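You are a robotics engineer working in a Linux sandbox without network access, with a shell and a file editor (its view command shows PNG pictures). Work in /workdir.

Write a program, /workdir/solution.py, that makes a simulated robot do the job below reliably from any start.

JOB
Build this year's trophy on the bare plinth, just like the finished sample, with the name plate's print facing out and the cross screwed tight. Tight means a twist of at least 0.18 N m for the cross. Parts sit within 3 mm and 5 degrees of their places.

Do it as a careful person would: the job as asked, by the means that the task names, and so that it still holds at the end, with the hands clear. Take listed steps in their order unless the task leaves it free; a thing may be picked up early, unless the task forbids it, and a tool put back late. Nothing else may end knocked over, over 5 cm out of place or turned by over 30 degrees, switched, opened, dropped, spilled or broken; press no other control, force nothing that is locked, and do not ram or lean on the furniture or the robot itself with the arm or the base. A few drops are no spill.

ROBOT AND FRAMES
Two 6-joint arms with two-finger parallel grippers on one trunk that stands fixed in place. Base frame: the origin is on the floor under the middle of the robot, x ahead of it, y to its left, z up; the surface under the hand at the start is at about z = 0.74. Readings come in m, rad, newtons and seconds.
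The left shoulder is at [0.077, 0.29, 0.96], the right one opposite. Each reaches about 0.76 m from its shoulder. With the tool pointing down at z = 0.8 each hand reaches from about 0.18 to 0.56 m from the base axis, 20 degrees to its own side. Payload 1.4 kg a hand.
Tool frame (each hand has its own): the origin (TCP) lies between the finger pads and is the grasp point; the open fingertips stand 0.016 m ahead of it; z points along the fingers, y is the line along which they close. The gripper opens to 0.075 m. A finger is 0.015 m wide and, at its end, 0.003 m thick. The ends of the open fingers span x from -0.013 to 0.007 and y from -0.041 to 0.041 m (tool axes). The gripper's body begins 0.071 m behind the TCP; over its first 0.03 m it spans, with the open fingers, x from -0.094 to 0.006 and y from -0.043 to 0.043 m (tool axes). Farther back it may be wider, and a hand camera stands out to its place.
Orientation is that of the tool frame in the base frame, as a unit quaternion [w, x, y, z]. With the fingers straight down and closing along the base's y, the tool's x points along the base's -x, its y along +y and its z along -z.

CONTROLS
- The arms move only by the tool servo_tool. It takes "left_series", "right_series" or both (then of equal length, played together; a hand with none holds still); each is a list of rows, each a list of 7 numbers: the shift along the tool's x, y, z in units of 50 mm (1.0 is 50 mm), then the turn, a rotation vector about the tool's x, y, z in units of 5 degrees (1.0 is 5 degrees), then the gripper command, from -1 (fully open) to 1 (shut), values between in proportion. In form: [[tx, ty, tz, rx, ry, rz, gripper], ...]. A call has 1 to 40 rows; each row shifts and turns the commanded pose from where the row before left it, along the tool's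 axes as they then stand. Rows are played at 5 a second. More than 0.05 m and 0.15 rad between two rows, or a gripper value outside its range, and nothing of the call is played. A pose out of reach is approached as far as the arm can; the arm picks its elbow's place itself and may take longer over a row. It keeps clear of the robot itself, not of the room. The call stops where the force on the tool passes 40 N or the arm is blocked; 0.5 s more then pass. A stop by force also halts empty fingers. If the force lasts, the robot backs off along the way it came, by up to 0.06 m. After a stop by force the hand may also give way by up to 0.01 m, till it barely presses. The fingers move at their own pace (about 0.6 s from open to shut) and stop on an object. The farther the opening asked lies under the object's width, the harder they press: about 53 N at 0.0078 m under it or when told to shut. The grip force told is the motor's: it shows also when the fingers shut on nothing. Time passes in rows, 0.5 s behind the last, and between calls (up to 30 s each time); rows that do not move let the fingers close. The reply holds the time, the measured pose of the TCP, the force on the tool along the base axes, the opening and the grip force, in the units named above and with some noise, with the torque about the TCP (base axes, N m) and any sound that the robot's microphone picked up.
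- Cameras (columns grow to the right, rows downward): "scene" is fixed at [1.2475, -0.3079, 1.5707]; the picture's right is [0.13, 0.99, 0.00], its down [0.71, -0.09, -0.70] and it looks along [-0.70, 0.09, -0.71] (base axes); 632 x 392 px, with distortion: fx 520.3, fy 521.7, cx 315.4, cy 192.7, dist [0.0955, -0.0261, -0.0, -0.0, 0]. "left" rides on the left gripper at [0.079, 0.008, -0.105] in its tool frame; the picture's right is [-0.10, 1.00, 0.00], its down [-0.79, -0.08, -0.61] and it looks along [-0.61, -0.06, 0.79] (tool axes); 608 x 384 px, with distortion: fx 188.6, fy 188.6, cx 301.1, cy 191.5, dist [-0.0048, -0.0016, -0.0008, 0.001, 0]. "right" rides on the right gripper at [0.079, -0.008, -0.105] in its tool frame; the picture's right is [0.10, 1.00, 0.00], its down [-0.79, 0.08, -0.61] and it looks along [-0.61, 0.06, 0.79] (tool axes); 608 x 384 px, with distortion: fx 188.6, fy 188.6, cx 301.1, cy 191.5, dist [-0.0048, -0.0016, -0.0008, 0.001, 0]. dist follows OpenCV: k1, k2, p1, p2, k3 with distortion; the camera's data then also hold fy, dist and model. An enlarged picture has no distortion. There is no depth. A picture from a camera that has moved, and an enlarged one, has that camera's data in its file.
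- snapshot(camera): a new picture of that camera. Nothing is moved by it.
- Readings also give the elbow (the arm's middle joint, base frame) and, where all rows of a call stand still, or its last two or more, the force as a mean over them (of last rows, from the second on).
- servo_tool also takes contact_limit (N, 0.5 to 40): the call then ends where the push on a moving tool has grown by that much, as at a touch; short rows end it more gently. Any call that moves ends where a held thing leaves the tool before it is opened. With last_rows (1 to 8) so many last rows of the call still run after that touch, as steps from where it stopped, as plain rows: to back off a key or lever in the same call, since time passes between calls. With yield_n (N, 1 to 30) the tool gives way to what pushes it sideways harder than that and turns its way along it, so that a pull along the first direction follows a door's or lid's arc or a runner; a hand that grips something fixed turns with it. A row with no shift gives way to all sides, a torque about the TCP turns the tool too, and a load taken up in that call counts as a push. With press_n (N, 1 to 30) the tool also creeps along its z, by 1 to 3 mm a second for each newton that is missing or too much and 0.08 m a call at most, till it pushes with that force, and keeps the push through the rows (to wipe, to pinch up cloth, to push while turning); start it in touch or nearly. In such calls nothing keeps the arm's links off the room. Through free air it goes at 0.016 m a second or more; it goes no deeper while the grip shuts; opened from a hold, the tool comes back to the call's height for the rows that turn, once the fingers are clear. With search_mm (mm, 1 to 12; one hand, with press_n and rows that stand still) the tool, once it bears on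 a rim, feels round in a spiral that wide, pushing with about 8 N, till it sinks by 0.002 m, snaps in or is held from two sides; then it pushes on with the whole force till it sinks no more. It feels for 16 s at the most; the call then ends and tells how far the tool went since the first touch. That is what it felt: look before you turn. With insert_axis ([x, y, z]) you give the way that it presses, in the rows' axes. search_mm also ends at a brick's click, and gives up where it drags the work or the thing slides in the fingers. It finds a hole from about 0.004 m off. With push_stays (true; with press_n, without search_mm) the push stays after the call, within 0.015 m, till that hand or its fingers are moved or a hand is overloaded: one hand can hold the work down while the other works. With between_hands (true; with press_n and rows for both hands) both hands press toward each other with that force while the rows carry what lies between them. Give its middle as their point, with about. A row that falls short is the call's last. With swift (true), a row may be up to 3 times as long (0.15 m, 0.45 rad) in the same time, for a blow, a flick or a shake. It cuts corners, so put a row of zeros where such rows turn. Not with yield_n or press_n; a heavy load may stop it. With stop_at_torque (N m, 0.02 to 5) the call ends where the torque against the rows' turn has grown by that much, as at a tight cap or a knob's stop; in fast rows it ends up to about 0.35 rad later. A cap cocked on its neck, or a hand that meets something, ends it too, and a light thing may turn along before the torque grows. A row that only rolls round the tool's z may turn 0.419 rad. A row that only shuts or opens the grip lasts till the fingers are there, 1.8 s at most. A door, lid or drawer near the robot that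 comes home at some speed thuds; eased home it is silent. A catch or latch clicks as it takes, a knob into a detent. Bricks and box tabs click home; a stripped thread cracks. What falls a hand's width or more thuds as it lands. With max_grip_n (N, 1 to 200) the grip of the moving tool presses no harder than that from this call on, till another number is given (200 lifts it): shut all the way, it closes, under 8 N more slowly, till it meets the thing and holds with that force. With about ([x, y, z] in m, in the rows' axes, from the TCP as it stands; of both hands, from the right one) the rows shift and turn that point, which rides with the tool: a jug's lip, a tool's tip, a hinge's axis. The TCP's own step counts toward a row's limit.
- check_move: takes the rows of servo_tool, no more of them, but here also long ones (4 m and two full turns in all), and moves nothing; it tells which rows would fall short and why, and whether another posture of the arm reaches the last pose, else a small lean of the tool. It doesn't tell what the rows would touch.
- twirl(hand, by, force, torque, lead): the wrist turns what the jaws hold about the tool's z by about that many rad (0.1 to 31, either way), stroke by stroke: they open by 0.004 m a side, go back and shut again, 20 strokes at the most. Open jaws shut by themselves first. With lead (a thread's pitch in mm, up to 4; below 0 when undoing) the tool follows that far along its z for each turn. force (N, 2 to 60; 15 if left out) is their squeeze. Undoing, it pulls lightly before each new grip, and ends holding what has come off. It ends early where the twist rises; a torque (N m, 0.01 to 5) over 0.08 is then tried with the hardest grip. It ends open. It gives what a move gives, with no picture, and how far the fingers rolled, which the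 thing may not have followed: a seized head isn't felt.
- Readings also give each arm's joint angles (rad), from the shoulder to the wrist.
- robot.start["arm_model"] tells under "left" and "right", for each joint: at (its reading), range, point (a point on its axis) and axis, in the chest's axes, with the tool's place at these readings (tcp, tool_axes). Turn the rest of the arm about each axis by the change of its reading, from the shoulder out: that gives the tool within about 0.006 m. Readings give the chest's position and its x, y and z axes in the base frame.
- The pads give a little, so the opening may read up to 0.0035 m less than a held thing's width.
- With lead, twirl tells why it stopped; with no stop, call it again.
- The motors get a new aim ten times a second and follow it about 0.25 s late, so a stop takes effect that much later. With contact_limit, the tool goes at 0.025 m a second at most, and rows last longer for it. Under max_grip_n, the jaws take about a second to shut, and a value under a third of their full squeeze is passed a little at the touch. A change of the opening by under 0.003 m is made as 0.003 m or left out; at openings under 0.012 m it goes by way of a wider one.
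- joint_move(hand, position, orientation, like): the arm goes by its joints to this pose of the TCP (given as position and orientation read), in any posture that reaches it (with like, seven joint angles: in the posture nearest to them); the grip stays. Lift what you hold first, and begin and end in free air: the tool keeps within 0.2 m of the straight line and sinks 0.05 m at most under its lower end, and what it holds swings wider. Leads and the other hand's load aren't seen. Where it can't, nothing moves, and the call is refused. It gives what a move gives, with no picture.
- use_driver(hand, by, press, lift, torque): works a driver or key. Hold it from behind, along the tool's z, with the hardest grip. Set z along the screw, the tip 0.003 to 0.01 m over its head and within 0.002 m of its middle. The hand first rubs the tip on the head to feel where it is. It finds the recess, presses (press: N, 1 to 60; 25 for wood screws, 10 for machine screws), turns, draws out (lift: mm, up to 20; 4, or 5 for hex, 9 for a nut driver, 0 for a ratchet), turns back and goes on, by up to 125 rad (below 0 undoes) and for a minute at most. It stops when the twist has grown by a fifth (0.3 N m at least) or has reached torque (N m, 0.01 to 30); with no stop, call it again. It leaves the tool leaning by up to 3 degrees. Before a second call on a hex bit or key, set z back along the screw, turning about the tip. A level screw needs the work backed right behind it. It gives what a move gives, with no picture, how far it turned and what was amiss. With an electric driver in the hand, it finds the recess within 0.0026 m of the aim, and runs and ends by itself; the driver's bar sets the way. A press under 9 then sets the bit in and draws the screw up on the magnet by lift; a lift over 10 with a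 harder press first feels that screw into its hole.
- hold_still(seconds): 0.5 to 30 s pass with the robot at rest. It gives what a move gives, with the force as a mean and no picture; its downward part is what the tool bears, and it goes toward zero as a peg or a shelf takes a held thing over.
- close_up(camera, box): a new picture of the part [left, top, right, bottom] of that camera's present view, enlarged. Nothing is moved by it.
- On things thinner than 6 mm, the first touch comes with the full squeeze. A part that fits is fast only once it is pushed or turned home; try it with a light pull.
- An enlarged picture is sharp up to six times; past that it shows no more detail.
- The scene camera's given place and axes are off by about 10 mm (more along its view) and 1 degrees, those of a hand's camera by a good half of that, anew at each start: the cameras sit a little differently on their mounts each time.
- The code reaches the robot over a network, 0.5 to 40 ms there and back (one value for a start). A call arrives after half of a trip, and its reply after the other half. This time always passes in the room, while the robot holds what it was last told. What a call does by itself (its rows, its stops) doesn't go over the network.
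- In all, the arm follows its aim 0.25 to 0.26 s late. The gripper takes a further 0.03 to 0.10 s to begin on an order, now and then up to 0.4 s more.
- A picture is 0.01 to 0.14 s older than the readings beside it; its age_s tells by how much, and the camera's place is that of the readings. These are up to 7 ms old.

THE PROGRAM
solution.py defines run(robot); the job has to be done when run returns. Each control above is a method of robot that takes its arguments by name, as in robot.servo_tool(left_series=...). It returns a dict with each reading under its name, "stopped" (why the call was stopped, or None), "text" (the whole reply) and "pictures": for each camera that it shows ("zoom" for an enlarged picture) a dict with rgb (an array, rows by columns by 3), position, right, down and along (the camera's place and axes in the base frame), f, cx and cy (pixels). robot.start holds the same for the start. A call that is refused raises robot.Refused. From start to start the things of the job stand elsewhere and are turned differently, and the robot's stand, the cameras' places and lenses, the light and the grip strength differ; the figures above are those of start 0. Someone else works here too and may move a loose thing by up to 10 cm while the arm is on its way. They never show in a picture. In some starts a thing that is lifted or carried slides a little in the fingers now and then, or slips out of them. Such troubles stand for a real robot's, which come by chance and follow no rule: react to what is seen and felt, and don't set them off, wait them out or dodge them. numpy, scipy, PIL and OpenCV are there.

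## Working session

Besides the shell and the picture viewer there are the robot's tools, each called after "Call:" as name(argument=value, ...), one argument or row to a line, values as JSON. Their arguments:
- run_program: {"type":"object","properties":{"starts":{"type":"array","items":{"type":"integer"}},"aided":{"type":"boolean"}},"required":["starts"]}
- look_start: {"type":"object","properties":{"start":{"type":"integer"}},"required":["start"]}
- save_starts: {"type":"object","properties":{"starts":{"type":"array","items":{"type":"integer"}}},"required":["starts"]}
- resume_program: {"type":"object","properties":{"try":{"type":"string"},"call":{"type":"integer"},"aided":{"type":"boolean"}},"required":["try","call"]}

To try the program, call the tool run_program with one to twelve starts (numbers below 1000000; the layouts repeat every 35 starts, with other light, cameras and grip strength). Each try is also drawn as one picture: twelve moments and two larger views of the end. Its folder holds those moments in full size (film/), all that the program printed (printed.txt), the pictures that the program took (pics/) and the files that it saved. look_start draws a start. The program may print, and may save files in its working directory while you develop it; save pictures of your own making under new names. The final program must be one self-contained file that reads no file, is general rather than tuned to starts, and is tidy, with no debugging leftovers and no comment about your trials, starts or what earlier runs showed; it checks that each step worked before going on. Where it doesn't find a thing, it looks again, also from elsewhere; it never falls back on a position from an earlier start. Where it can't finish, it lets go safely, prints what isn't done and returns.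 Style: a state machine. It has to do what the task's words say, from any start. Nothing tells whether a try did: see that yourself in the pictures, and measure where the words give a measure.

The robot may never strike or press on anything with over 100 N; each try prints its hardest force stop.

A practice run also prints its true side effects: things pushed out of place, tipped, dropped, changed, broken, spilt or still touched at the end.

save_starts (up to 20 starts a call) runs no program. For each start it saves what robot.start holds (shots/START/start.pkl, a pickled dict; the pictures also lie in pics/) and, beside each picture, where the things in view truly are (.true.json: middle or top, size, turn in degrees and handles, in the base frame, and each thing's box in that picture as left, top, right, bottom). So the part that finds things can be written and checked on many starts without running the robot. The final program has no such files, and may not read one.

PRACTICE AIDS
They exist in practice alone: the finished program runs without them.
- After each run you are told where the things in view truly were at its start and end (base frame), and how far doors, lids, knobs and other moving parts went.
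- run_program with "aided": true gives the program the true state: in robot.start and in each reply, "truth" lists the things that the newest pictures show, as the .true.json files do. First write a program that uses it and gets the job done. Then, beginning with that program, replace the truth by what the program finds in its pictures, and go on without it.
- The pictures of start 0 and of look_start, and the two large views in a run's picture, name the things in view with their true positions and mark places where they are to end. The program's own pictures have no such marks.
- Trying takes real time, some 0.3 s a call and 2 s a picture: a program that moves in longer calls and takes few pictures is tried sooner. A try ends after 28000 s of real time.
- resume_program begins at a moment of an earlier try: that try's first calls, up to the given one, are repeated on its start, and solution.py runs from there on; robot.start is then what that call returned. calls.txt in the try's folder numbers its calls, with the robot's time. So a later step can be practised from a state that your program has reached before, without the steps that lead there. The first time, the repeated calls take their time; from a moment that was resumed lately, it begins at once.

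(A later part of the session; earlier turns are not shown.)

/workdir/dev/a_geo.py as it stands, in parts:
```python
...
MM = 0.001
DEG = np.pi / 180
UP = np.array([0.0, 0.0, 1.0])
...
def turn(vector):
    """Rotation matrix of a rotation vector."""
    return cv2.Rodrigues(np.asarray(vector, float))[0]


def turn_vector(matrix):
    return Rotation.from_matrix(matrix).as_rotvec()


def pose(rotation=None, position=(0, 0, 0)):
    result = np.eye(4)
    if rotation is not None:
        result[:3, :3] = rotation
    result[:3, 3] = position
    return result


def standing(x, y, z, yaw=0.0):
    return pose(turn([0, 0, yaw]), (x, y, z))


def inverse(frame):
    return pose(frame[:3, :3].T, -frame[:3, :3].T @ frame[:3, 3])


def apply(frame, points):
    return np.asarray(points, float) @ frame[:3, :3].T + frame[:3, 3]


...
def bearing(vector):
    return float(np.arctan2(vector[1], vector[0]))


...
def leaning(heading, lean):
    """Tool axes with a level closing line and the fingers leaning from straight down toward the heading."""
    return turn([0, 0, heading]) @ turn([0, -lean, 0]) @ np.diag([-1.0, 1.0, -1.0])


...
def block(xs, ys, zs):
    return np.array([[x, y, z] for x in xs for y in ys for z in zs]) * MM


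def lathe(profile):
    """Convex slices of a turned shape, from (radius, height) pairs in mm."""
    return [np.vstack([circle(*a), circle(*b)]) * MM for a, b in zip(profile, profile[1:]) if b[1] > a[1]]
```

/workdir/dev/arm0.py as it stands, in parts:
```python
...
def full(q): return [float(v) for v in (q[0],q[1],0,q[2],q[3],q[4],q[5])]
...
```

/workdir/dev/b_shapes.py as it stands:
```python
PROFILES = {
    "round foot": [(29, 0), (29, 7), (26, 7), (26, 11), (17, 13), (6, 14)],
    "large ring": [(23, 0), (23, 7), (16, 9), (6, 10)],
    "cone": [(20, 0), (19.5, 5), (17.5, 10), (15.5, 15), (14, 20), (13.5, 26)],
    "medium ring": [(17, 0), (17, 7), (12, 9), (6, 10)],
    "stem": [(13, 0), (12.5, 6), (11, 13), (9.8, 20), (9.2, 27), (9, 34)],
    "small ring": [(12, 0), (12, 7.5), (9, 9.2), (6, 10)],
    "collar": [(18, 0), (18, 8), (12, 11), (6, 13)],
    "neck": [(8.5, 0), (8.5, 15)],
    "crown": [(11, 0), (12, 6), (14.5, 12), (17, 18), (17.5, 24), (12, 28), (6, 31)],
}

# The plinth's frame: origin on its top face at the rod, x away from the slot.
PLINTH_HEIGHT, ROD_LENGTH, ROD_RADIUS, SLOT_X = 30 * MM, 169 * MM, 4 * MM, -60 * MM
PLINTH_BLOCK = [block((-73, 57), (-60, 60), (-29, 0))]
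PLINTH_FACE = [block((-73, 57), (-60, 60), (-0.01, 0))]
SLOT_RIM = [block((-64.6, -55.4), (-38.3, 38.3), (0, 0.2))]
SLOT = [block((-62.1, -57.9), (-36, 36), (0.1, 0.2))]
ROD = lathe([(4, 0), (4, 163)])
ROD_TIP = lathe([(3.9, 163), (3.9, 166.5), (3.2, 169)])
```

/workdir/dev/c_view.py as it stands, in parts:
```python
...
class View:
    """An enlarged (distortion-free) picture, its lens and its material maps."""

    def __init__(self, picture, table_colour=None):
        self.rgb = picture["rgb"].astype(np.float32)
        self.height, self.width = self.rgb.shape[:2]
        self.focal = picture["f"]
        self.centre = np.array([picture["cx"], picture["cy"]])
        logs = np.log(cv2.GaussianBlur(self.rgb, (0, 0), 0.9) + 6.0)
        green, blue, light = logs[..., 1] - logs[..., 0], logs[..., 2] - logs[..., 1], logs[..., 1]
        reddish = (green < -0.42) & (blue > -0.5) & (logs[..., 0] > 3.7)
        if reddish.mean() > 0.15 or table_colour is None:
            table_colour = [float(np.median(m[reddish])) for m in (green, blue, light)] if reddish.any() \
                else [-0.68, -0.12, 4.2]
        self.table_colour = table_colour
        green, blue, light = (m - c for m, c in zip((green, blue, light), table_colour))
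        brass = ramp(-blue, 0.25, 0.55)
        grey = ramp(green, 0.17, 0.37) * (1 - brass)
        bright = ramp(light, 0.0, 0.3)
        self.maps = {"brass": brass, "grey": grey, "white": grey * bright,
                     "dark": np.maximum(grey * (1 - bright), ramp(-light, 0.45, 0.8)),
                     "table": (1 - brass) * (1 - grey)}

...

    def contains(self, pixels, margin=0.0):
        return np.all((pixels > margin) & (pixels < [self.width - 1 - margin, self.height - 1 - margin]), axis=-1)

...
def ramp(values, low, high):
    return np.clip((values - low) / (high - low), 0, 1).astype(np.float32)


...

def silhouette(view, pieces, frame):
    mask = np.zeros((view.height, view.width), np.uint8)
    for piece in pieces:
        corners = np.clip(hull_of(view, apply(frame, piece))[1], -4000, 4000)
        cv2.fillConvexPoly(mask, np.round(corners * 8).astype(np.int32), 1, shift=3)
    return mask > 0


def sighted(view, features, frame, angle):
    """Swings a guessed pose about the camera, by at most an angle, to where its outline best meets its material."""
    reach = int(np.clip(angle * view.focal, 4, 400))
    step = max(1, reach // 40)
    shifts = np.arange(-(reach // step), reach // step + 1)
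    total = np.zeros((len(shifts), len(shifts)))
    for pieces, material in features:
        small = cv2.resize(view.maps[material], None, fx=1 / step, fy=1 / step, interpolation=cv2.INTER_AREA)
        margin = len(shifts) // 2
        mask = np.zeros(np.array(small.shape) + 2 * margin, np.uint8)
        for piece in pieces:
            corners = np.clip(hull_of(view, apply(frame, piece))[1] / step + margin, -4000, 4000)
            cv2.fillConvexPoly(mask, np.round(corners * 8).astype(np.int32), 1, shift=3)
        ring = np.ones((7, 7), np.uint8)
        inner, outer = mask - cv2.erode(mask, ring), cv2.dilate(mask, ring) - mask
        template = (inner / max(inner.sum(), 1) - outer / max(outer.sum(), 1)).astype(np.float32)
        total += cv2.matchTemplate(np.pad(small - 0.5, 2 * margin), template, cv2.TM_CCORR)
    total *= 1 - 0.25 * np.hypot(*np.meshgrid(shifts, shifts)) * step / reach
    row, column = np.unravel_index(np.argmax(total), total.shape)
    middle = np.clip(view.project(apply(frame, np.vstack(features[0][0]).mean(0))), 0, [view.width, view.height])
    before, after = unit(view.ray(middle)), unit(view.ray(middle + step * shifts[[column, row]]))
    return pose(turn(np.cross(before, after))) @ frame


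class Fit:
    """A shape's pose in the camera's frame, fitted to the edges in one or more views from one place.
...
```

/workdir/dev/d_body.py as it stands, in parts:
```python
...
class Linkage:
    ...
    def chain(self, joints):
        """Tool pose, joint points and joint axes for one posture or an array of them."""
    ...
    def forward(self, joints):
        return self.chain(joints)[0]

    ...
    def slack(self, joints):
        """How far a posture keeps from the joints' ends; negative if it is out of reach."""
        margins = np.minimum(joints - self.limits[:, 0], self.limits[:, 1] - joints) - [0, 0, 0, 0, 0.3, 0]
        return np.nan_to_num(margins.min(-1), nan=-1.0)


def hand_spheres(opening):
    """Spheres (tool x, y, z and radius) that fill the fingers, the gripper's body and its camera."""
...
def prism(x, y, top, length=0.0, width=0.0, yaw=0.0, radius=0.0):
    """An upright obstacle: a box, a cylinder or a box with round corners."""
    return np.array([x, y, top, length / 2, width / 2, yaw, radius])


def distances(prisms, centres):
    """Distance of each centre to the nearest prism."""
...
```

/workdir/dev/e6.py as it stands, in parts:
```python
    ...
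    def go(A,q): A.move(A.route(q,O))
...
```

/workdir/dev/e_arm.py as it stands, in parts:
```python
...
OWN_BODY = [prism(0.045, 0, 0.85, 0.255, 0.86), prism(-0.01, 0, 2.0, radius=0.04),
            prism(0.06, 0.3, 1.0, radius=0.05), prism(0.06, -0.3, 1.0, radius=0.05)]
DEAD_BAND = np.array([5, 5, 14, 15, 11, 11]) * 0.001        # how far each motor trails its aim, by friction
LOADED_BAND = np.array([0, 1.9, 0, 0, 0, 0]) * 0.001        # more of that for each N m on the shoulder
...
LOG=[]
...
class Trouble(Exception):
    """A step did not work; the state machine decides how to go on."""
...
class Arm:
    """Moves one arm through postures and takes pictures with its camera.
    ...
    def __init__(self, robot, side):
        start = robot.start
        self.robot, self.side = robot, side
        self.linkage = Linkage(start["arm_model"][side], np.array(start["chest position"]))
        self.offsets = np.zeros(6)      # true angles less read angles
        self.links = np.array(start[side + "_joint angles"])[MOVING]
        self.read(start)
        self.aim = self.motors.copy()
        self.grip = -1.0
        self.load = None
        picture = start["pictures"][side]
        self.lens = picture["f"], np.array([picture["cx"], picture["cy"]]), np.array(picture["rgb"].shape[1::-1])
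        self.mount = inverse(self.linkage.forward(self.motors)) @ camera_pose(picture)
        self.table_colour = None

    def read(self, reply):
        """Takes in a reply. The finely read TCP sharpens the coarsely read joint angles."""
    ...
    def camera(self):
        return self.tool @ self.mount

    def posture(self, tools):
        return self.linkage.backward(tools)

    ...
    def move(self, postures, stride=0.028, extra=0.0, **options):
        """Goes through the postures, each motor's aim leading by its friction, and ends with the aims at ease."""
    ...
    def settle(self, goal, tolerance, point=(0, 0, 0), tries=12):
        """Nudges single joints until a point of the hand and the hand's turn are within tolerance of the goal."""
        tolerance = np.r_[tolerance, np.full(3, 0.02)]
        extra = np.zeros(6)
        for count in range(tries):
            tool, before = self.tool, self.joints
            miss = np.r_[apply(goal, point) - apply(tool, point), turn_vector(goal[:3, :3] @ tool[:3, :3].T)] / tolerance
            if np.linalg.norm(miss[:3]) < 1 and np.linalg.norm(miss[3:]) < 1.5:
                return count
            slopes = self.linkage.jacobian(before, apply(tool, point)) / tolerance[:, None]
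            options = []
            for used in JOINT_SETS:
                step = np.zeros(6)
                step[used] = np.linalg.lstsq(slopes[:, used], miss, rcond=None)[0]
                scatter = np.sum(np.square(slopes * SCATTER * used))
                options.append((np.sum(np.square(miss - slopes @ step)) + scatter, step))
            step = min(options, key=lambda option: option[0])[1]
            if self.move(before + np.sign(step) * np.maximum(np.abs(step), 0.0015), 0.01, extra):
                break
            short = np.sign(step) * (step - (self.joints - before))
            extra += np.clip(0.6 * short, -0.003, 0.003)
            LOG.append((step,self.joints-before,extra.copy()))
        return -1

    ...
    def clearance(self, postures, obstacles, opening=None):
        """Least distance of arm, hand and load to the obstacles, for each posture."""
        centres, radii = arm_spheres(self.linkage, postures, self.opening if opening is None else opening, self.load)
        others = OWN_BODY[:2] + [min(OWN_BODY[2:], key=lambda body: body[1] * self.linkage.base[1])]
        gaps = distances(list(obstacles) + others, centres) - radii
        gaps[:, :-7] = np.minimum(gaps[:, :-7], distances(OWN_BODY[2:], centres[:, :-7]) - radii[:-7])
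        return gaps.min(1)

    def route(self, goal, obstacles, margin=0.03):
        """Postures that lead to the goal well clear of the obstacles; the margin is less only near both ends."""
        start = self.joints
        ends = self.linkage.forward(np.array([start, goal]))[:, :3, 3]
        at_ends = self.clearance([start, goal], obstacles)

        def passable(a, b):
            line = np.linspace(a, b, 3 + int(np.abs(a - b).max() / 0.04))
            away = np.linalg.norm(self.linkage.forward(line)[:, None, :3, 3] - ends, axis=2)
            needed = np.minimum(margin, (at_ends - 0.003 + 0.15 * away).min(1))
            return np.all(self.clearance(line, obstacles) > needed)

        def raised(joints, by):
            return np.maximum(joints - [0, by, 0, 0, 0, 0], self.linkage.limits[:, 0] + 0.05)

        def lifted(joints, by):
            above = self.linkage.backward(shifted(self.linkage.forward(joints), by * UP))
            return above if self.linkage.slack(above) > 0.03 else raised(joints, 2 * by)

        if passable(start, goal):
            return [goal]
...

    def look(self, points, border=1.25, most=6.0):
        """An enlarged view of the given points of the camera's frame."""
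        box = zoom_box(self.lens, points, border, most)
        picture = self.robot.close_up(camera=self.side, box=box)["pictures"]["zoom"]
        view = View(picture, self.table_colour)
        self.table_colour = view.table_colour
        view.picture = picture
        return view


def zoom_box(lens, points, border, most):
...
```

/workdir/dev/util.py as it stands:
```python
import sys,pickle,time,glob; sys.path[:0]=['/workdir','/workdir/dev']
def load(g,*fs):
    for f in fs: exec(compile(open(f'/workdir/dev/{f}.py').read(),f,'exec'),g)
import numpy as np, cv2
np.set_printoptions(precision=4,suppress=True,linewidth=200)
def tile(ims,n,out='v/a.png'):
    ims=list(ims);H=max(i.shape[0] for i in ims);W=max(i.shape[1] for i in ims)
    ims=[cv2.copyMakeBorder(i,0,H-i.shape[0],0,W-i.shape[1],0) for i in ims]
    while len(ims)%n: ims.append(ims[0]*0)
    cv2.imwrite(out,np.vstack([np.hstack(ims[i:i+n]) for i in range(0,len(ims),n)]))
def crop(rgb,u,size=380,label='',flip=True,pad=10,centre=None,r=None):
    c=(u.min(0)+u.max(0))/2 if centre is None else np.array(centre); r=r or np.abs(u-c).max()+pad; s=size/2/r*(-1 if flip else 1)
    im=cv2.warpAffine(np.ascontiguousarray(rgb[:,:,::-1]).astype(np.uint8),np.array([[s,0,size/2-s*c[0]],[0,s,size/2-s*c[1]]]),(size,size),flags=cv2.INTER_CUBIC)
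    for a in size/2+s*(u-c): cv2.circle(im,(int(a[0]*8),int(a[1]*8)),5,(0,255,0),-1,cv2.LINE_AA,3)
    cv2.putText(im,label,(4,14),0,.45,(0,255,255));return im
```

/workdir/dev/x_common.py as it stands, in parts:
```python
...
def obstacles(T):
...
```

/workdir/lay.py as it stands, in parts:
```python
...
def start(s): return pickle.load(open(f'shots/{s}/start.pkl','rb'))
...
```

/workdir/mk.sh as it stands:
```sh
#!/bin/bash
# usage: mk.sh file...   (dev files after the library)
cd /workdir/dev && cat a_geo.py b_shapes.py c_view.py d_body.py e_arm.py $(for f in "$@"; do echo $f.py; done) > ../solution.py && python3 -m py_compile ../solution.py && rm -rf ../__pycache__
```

View /workdir/v/a.png

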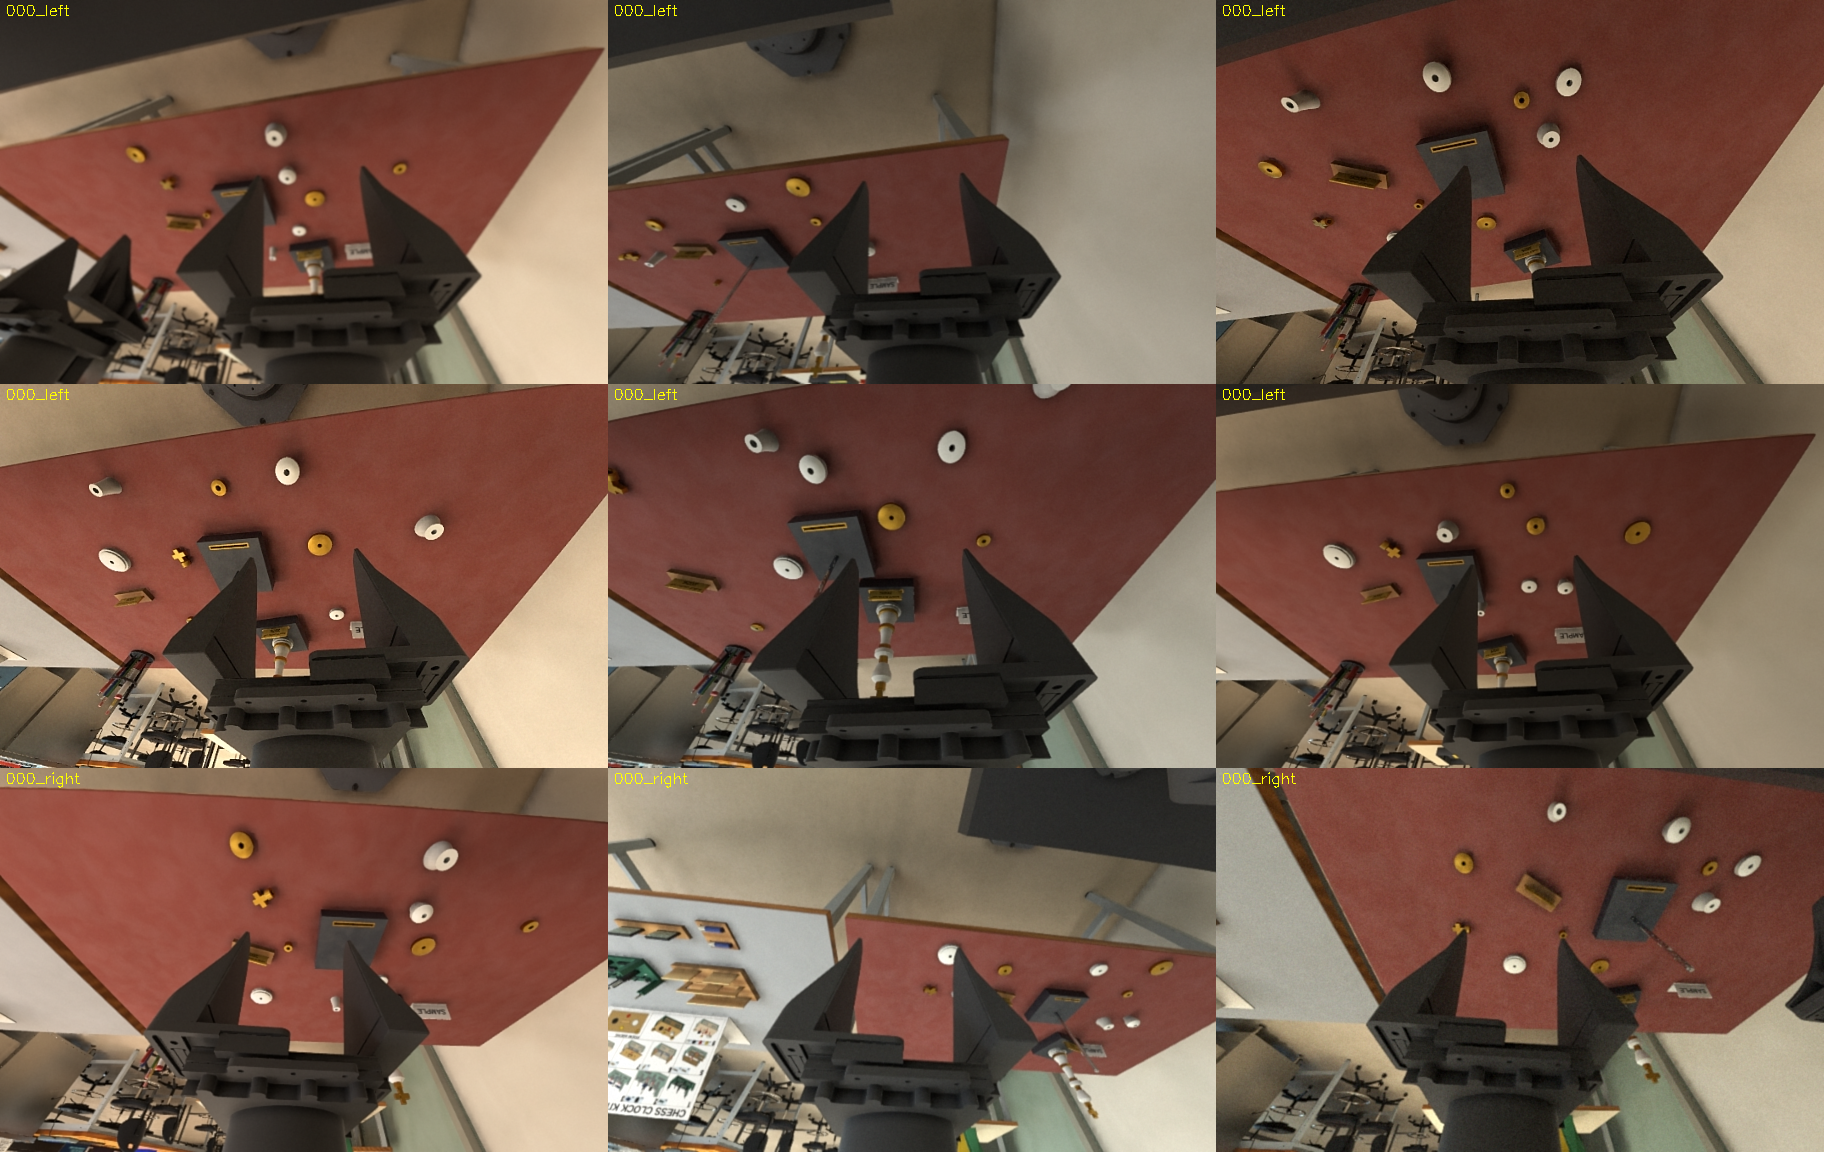

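```bash
cd /workdir && python3 - <<'EOF'
s=open('dev/b_shapes.py').read()
s+='''
FINGER_SECTIONS = [(16, -4.1, 2.8), (1.8, -16.8, 5.25), (-11.3, -24.6, 7.55), (-35, -38.3, 17.3), (-71, -60, 30)]


def fingers(opening):
    """Convex pieces of both fingers in the tool's frame, from sections of (z, least x, thickness)."""
    half = opening / MM / 2
    return [np.vstack([block((low, 7), (side * half, side * (half + thick)), (z,)) for z, low, thick in pair])
            for pair in zip(FINGER_SECTIONS, FINGER_SECTIONS[1:]) for side in (-1, 1)]
'''
open('dev/b_shapes.py','w').write(s)
s=open('dev/c_view.py').read()
s=s.replace('''    return pose(turn(np.cross(before, after))) @ frame
''','''    return total.max() / len(features), pose(turn(np.cross(before, after))) @ frame
''').replace('''to where its outline best meets its material."""''','''to where its outline best meets its material.

    Returns how well it meets there, and that pose.
    """''')
s=s.replace('''def silhouette(''','''def blobs(mask, least):
    """The mask of each connected patch that has at least so many pixels."""
    count, labels, stats, _ = cv2.connectedComponentsWithStats(mask.astype(np.uint8))
    return [labels == index for index in range(1, count) if stats[index, cv2.CC_STAT_AREA] >= least]


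def grown(mask, by):
    size = 2 * abs(by) + 1
    return (cv2.dilate if by > 0 else cv2.erode)(mask.astype(np.uint8), np.ones((size, size), np.uint8)) > 0


def centroid(mask):
    rows, columns = np.nonzero(mask)
    return np.array([columns.mean(), rows.mean()])


def silhouette(''')
s=s.replace('''    def contains(self''','''    def on_plane(self, pixel, height):
        """Where the ray through a pixel meets a level plane; far away if it does not."""
        ray = self.camera[:3, :3] @ self.ray(pixel)
        return self.camera[:3, 3] + ray * (height - self.camera[2, 3]) / min(ray[2], -0.02)

    def contains(self''')
s=s.replace('def __init__(self, picture, table_colour=None):\n','def __init__(self, picture, camera=None, table_colour=None):\n        self.camera = camera\n')
open('dev/c_view.py','w').write(s)

s=open('dev/e_arm.py').read()
s=s.replace("View(picture, self.table_colour)","View(picture, self.camera, self.table_colour)")
s=s.replace("view.picture = picture\n","view.picture = picture\n        SHOTS.append(dict(pic=picture,side=self.side,links=self.links,camera=self.camera,mount=self.mount,w=self.opening,tag=list(TAG)))\n")
s=s.replace("            LOG.append((step,self.joints-before,extra.copy()))\n","").replace("LOG=[]\n","SHOTS=[];TAG=['']\n")
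s=s.replace('''        gaps[:, :-7] = np.minimum(gaps[:, :-7], distances(OWN_BODY[2:], centres[:, :-7]) - radii[:-7])
        return gaps.min(1)
''','''        gaps[:, :-7] = np.minimum(gaps[:, :-7], distances(OWN_BODY[2:], centres[:, :-7]) - radii[:-7])
        tool, points, _ = self.other.linkage.chain(self.other.joints)
        balls = np.vstack([apply(tool, OTHER_HAND[:, :3]), points[2:5], points[2:4].mean(0)])
        apart = np.linalg.norm(centres[:, :, None] - balls, axis=3) - np.r_[OTHER_HAND[:, 3], np.full(4, 0.07)]
        return np.minimum(gaps, apart.min(2) - radii).min(1)

    def sees(self, postures, points, obstacles=()):
        """For each posture: are all the points in the picture, hidden neither by the hand nor by an obstacle?"""
        cameras = self.linkage.forward(np.atleast_2d(postures)) @ self.mount
        local = (points - cameras[:, None, :3, 3]) @ cameras[:, :3, :3]
        focal, centre, size = self.lens
        pixels = local[..., :2] / np.maximum(local[..., 2:], 0.01) * focal + centre
        seen = np.all((pixels > 10) & (pixels < size - 10), axis=(1, 2))
        spheres = hand_spheres(self.opening)[:-7]
        rays = local[seen] / np.linalg.norm(local[seen], axis=2, keepdims=True)
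        centres = apply(inverse(self.mount), spheres[:, :3])
        beside = np.sqrt(np.maximum(np.sum(centres ** 2, 1) - np.maximum(rays @ centres.T, 0) ** 2, 0))
        seen[seen] = np.all(beside > spheres[:, 3] + 0.004, axis=(1, 2))
        if len(obstacles) and seen.any():
            shares = np.linspace(0.03, 0.9, 30)[:, None, None, None] ** 1.5
            seen[seen] = distances(obstacles, points + shares * (cameras[seen, None, :3, 3] - points)).min((0, 2)) > 0
        return seen
''')
s=s.replace("DEAD_BAND = ","OTHER_HAND = np.array([(-10, 0, -15, 60), (-44, 0, -80, 90), (-44, 0, -170, 60), (70, 0, -124, 45)]) * MM\nDEAD_BAND = ",1)
s=s.replace("        self.load = None\n","        self.load = self.other = None\n")
s=s.replace('''        """An enlarged view of the given points of the camera's frame."""
        box = zoom_box(self.lens, points, border, most)''','''        """An enlarged view that takes in the given points."""
        box = zoom_box(self.lens, apply(inverse(self.camera), points), border, most)''')
s=s.replace('''    def look(self''','''    def go(self, goal, obstacles):
        stopped = self.move(self.route(goal, obstacles))
        if stopped:
            raise Trouble("the %s arm was stopped on its way (%s)" % (self.side, stopped))

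    def look(self''')
open('dev/e_arm.py','w').write(s)
EOF
cat > dev/f_find.py <<'EOF'

# ---------------------------------------------------------------- finding things in pictures

def twist(frame):
    return np.r_[frame[:3, 3], turn_vector(frame[:3, :3])]


def nudged(frame, change):
    return frame @ pose(turn(change[3:]), change[:3])


def fit_fingers(view, opening, mount):
    """The tool's pose in its camera's frame."""
    pieces = fingers(opening)
    roots = [apply(inverse(mount), block((-90, 15), (-80, 80), (-22, -60)))]
    _, frame = sighted(view, [(pieces[:6], "grey")], inverse(mount), 0.15)
    swing = frame @ mount
    guess = pose(inverse(mount)[:3, :3], frame[:3, 3])
    return Fit([(view, pieces[:6], "grey", [apply(swing, root) for root in roots])], guess, [0.01] * 6)


def fit_plinth(view, frame, shift, tilt, covers=(), rod=True):
    """The plinth's pose in the camera's frame, from a guess that may be off by a shift and a tilt."""
    spread = [shift] * 3 + [tilt] * 3
    reach = shift / np.linalg.norm(frame[:3, 3])
    _, frame = sighted(view, [(PLINTH_BLOCK, "dark"), (SLOT_RIM, "brass")], frame, 2 * (reach + tilt))
    if shift > 0.004:
        frame = Fit([(view, PLINTH_BLOCK, "dark", covers), (view, SLOT_RIM, "brass", covers)],
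                    frame, spread, (30, 15, 8)).frame
    hidden = list(covers) + [apply(frame, ROD[0])]
    features = [(view, PLINTH_FACE, None, hidden), (view, SLOT_RIM, "brass", hidden)]
    frame = Fit(features, frame, spread, (10, 5, -3)).frame
    return Fit(features + [(view, SLOT, None, hidden)] + rod * [(view, ROD + ROD_TIP, None, covers)],
               frame, spread, (-4, -3, -2))


def share(view, material, pieces, frame):
    """How much of a shape's silhouette shows a material."""
    mask = silhouette(view, pieces, frame)
    return float(view.maps[material][mask].mean()) if mask.any() else 0.0


def dark_blocks(view, table):
    """Places of the dark patches on the table that are about as large as a plinth, nearest first."""
    places = []
    for blob in blobs(grown(grown(view.maps["dark"] > 0.5, -1), 1), 150):
        place = view.on_plane(centroid(blob), table + 0.02)
        size = silhouette(view, PLINTH_BLOCK, inverse(view.camera) @ pose(None, place + 0.01 * UP)).sum()
        if 0.3 * size < blob.sum() < 2.8 * size and view.maps["table"][grown(blob, 4) & ~grown(blob, 2)].mean() > 0.5:
            places.append(place)
    return sorted(places, key=np.linalg.norm)


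def first_plinth_fit(view, place):
    """Fits a plinth that is turned any way; None unless it fits well and its rod is bare."""
    guesses = [inverse(view.camera) @ pose(turn([0, 0, yaw]), place + 0.01 * UP) @ pose(None, (0.008, 0, 0))
               for yaw in np.arange(0, 360, 15) * DEG]
    ranked = sorted((sighted(view, [(PLINTH_BLOCK, "dark"), (SLOT_RIM, "brass")], guess, 0.1) for guess in guesses),
                    key=lambda found: -found[0])
    fit = max((fit_plinth(view, frame, 0.015, 0.04) for _, frame in ranked[:3]), key=lambda fit: fit.support)
    bare = share(view, "white", lathe([(26, 0), (26, 12)]), fit.frame) < 0.5
    return fit if fit.support > 0.7 and bare else None


class Calibration:
    """Fits both arms' joint offsets and camera mounts, and the plinth's pose, to sightings of the plinth."""

    def __init__(self, arms, table):
        self.arms, self.table = arms, table
        self.hands, self.sightings = {}, []
        self.values = np.zeros(28)
        self.plinth = None

    @staticmethod
    def whitener(fit, shift, tilt):
        return np.linalg.inv(np.linalg.cholesky(fit.covariance + np.diag([shift ** 2] * 3 + [tilt ** 2] * 3)))

    def add_fingers(self, arm, fit):
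        self.hands[arm] = fit.frame, self.whitener(fit, 0.0001, 0.002)
        arm.mount = inverse(fit.frame)

    def add_plinth(self, arm, fit):
        if self.plinth is None:
            seen = arm.camera @ fit.frame
            self.values[24:] = *seen[:2, 3], self.table + PLINTH_HEIGHT, bearing(seen[:3, 0])
        self.sightings.append((arm, arm.links.copy(), inverse(fit.frame), self.whitener(fit, 0.0004, 0.003)))
        self.values = least_squares(self.misses, self.values, loss="soft_l1", x_scale=0.01).x
        for each, (offsets, change) in zip(self.arms, self.values[:24].reshape(2, 2, 6)):
            each.offsets, each.mount = offsets, inverse(nudged(self.hands[each][0], change))
        self.plinth = standing(*self.values[24:])

    def misses(self, values):
        rows, models = [], {}
        for arm, (offsets, change) in zip(self.arms, values[:24].reshape(2, 2, 6)):
            frame, whitener = self.hands[arm]
            models[arm] = offsets, frame, nudged(frame, change)
            rows += [offsets / [0.02, 0.02, 0.02, 0.04, 0.04, 0.04], whitener @ change]
        plinth = standing(*values[24:])
        for arm, links, unseen, whitener in self.sightings:
            offsets, _, hand = models[arm]
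            rows.append(whitener @ twist(unseen @ hand @ inverse(arm.linkage.forward(links + offsets)) @ plinth))
        return np.concatenate(rows + [[(values[26] - self.table - PLINTH_HEIGHT) / 0.005]])

    def agreeing(self, arm):
        """How many of an arm's sightings the fitted model explains."""
        sizes = np.linalg.norm(self.misses(self.values)[24:-1].reshape(-1, 6), axis=1)
        return sum(size < 6 and sighting[0] is arm for size, sighting in zip(sizes, self.sightings))
EOF
cat > dev/g_job.py <<'EOF'

# ---------------------------------------------------------------- the job

TABLE = 0.74
TALLEST = 0.25              # nothing on the table stands higher than this
PLINTH_POINTS = block((-73, -8, 57), (-60, 0, 60), (0,))


class Job:
    def __init__(self, robot):
        self.robot = robot
        self.arms = [Arm(robot, side) for side in ("left", "right")]
        self.arms[0].other, self.arms[1].other = self.arms[::-1]
        self.random = np.random.default_rng(1)
        self.table = TABLE
        self.plinth = None
        self.unknown = [prism(0.8, 0, TABLE + TALLEST, 0.9, 3.0), prism(0.5, 0, TABLE + 0.06, 1.0, 3.0),
                        prism(0.5, 1.0, 2.0, 2.0, 0.96), prism(0.5, -1.1, 2.0, 2.0, 0.96)]

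    def rest_posture(self, arm, variant=0):
        sign = np.sign(arm.linkage.base[1])
        heading, lean, x, y = ((-0.15, 0.35, 0.26, 0.31), (-0.5, 0.45, 0.29, 0.22), (0.1, 0.15, 0.25, 0.27))[variant % 3]
        return arm.posture(pose(leaning(sign * heading, lean), (x, sign * y, self.table + 0.32)))

    def viewpoints(self, arm, points, obstacles, low, high, count=1500):
        """Random postures with the TCP between two corners that are clear of the obstacles and show the points."""
        places = self.random.uniform(low, high, (count, 3))
        towards = points.mean(0) - places
        headings = np.arctan2(towards[:, 1], towards[:, 0]) + self.random.uniform(-0.8, 0.8, count)
        tools = np.array([pose(leaning(heading, lean), place)
                          for place, heading, lean in zip(places, headings, self.random.uniform(0, 1.1, count))])
        postures = arm.posture(tools)
        postures = postures[arm.linkage.slack(postures) > 0.12]
        postures = postures[arm.sees(postures, points)]
        return postures[arm.clearance(postures, obstacles) > 0.03] if len(postures) else postures

    def measure_hand(self, arm, calibration):
        for variant in range(3):
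            arm.go(self.rest_posture(arm, variant), self.unknown)
            TAG[0]='fingers'
            view = arm.look(apply(arm.tool, block((7,), (-45, 45), (16, -20))))
            fit = fit_fingers(view, arm.opening, arm.mount)
            print('fingers',fit.support,fit.error,twist(inverse(arm.mount)@inverse(fit.frame))/MM)
            if fit.support > 0.8:
                return calibration.add_fingers(arm, fit)
        raise Trouble("the %s fingers were not found in their camera's picture" % arm.side)

    def find_plinth(self, calibration):
        for variant in (1, 2, 0):
            for arm in self.arms:
                arm.go(self.rest_posture(arm, variant), self.unknown)
                TAG[0]='wide'
                wide = arm.look(apply(arm.camera, block((-900, 900), (-900, 900), (100,))))
                for place in dark_blocks(wide, self.table)[:3]:
                    TAG[0]='first'
                    fit = first_plinth_fit(arm.look(place + PLINTH_POINTS, 1.8), place)
                    print('first',place,fit and fit.support)
                    if fit:
                        return calibration.add_plinth(arm, fit)
        raise Trouble("the bare plinth was not found")

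    def calibrate(self):
        for arm in self.arms:
            arm.go(self.rest_posture(arm), self.unknown)
        calibration = Calibration(self.arms, self.table)
        for arm in self.arms:
            self.measure_hand(arm, calibration)
        self.find_plinth(calibration)
        for arm in self.arms:
            arm.other.go(self.rest_posture(arm.other), self.unknown)
            used = [arm.joints]
            sign = np.sign(arm.linkage.base[1])
            points = apply(calibration.plinth, PLINTH_POINTS)
            postures = self.viewpoints(arm, points, self.unknown, (0.2, min(-0.1 * sign, 0.4 * sign), self.table + 0.2),
                                       (0.55, max(-0.1 * sign, 0.4 * sign), self.table + 0.38), 3000)
            print(len(postures))
            for _ in range(14):
                if calibration.agreeing(arm) >= 7:
                    break
                apart = np.linalg.norm(postures[:, None] - used, axis=2).min(1)
                used.append(postures[np.argsort(apart)[int(len(apart) * (0.5 if len(used) < 2 else 0.95))]])
                arm.go(used[-1], self.unknown)
                doubt = 1 / (1 + calibration.agreeing(arm))
                TAG[0]='cal'
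                view = arm.look(apply(calibration.plinth, PLINTH_POINTS), 1.25 + 0.7 * doubt)
                fit = fit_plinth(view, inverse(arm.camera) @ calibration.plinth, 0.015 * doubt, 0.04 * doubt)
                SHOTS[-1].update(G=fit.frame,sup=fit.support,cov=fit.covariance)
                print(arm.side,'%.2f'%fit.support,(twist(inverse(calibration.plinth)@arm.camera@fit.frame)/MM).round(1))
                if fit.support > 0.7:
                    calibration.add_plinth(arm, fit)
            else:
                raise Trouble("the sightings of the plinth disagree")
        self.plinth = calibration.plinth
        self.table = self.plinth[2, 3] - PLINTH_HEIGHT
        print((calibration.values/MM).round(1),np.linalg.norm(calibration.misses(calibration.values)[24:-1].reshape(-1, 6), axis=1).round(1))
EOF
cat > dev/e9.py <<'EOF'
def run(robot):
    J=Job(robot);T={t['name']:t for t in robot.start['truth']}
    try:
        J.calibrate()
        for A in J.arms:
            A.go(J.rest_posture(A),J.unknown)
            for t in robot.snapshot(camera=A.side)['truth']: T[t['name']]=t
        O=obstacles(T)+J.unknown[2:]+[prism(J.plinth[0,3]+.25,J.plinth[1,3]+.08,.98,.2,.2),prism(J.plinth[0,3]+.37,J.plinth[1,3]-.49,.93,radius=.06)];rs=J.random
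        print(T['bare plinth']['centre'],J.plinth[:3,3])
        for A in J.arms:
            b=A.linkage.base
            for n,t in T.items():
                c=np.array(t['centre'])
                if not(n in PROFILES or n in('cross','name plate')) or c[1]*b[1]<0: continue
                r=max(t['size'])/2;P=c+np.vstack([np.eye(3),-np.eye(3)])*r
                Q=J.viewpoints(A,P,O,c+[-.1,-.1,.02],c+[.06,.1,.13],3000)
                if not len(Q): continue
                d=(A.linkage.forward(Q)@A.mount)[:,:3,3]-c;el=np.arcsin(d[:,2]/np.linalg.norm(d,axis=1))
                for e in (.15,.5,.95)+((.3,.7,1.3) if n not in PROFILES else ()):
                    A.go(Q[np.argmin(np.abs(el-e)+np.linalg.norm(d,axis=1))],O);TAG[0]=n;A.look(P,1.3)
            P=apply(J.plinth,PLINTH_POINTS);tip=apply(J.plinth,[[0,0,.165]])
            Q=J.viewpoints(A,np.vstack([P,tip]),O,J.plinth[:3,3]+[-.2,-.25,.06],J.plinth[:3,3]+[.05,.25,.27],3000)
            for q in Q[:7]:
                A.go(q,O);TAG[0]='plinth';A.look(P,1.2);TAG[0]='tip';A.look(tip);TAG[0]='slot';A.look(apply(J.plinth,SLOT_RIM[0]))
            A.go(J.rest_posture(A),O)
    finally:
        pickle.dump((SHOTS,T,robot.start,J.plinth,[(A.offsets,A.mount) for A in J.arms]),open('shots.pkl','wb'))
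EOF
./mk.sh f_find g_job x_common e9; cat > dev/t18.py <<'EOF'
from util import *
load(globals(),'a_geo','b_shapes','c_view','d_body','e_arm','f_find')
for r in sorted(glob.glob('runs/008*')):
    out,T,st=pickle.load(open(r+'/shots.pkl','rb'))
    for o in out:
        if o['n']=='fingers' and o['w']>.07:
            f=fit_fingers(View(o['pic']),o['w'],o['mount']);print(f.support,f.error,twist(inverse(o['mount'])@inverse(f.frame))/MM)
EOF
python3 dev/t18.py
```

```text
0.9696969696969697 0.2541101764944608 [5.8884 7.2394 3.3211 0.2385 3.2315 5.303 ]
0.9797979797979798 0.23431326560570773 [5.8412 7.2399 3.1754 0.0925 3.6429 5.466 ]
0.9672131147540983 0.19162960917929184 [ 5.3387  0.2276 -5.1854  7.9693  0.2505 -1.9291]
0.5666666666666667 0.32112679049248327 [ 5.4576 -0.9252 -3.708   2.3984  1.6773  2.7883]
0.5377358490566038 0.24500777122540485 [ 2.3338 -2.6983 -0.604   1.6905 -2.733  -0.5213]
0.5377358490566038 0.2665880653712208 [ 2.3469 -2.6884 -0.2961  1.8964 -3.374  -0.0359]
0.9611650485436893 0.19006430945550434 [-0.5819  1.9151  1.7015  3.6559 -0.0881 -1.3835]
0.970873786407767 0.23068677592636816 [-0.582   1.9582  1.6675  3.9339 -0.1013 -1.4574]
0.6761904761904762 0.39408266867794217 [ 4.1715  4.1295  1.6307 -2.8755 -0.067  -5.0282]
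0.6826923076923077 0.41314456892072077 [ 4.1738  4.2438  1.1313 -2.748  -0.548  -4.7059]
0.9523809523809523 0.2710393397473402 [ 3.8642  2.6358 -4.5272  7.879   0.7117 -6.8528]
0.9523809523809523 0.28173274703638607 [ 3.9157  2.6608 -4.5284  8.0679  0.3976 -6.576 ]
```

```bash
cd /workdir && python3 - <<'EOF'
s=open('dev/c_view.py').read()
s=s.replace('''        bright = ramp(light, 0.0, 0.3)
        self.maps = {"brass": brass, "grey": grey, "white": grey * bright,
                     "dark": np.maximum(grey * (1 - bright), ramp(-light, 0.45, 0.8)),''','''        bright = ramp(light, 0.15, 0.45)
        self.maps = {"brass": brass, "grey": grey, "white": grey * ramp(light, 0.0, 0.3),
                     "dark": np.maximum(grey * (1 - bright), ramp(-light, 0.45, 0.8)),''')
open('dev/c_view.py','w').write(s)
s=open('dev/f_find.py').read()
s=s.replace('pieces[:6], "grey"','pieces[:6], "dark"')
open('dev/f_find.py','w').write(s)
EOF
python3 dev/t18.py | cut -c1-120; ./mk.sh f_find g_job x_common e9
```

```text
0.9791666666666666 0.28014312279224396 [5.9286 7.2471 3.3242 0.2907 2.9626 5.2093]
0.9791666666666666 0.24004633940063722 [5.8587 7.2435 3.1766 0.1257 3.5242 5.3495]
0.967479674796748 0.19296984211252743 [ 5.2475  0.2079 -5.203   7.7741  0.8316 -2.1625]
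0.9672131147540983 0.19447778495397647 [ 5.2968  0.1928 -5.3655  7.5     0.5717 -2.0661]
0.9595959595959596 0.22300856199309035 [ 0.7067 -2.3047  3.2578  5.2646  0.6635  5.686 ]
0.9595959595959596 0.20803906460059643 [ 0.698  -2.3001  3.2661  5.3353  0.7162  5.5787]
0.970873786407767 0.18431399022812905 [-0.5529  1.9414  1.6996  3.8326 -0.278  -1.3791]
0.970873786407767 0.19009966157158734 [-0.5791  1.9516  1.6622  3.8501 -0.1148 -1.4985]
0.991304347826087 0.240384244279642 [  2.6045   6.0886  -4.8726  -0.9453   1.1589 -13.1068]
0.9912280701754386 0.2295838501496709 [  2.5747   6.123   -5.1127  -1.0205   1.3771 -13.324 ]
0.9512195121951219 0.2855187186104918 [ 3.8488  2.5846 -4.5316  7.4939  0.8112 -6.8874]
0.9512195121951219 0.2885756388183418 [ 3.906   2.6098 -4.5248  7.7138  0.4584 -6.6241]
```

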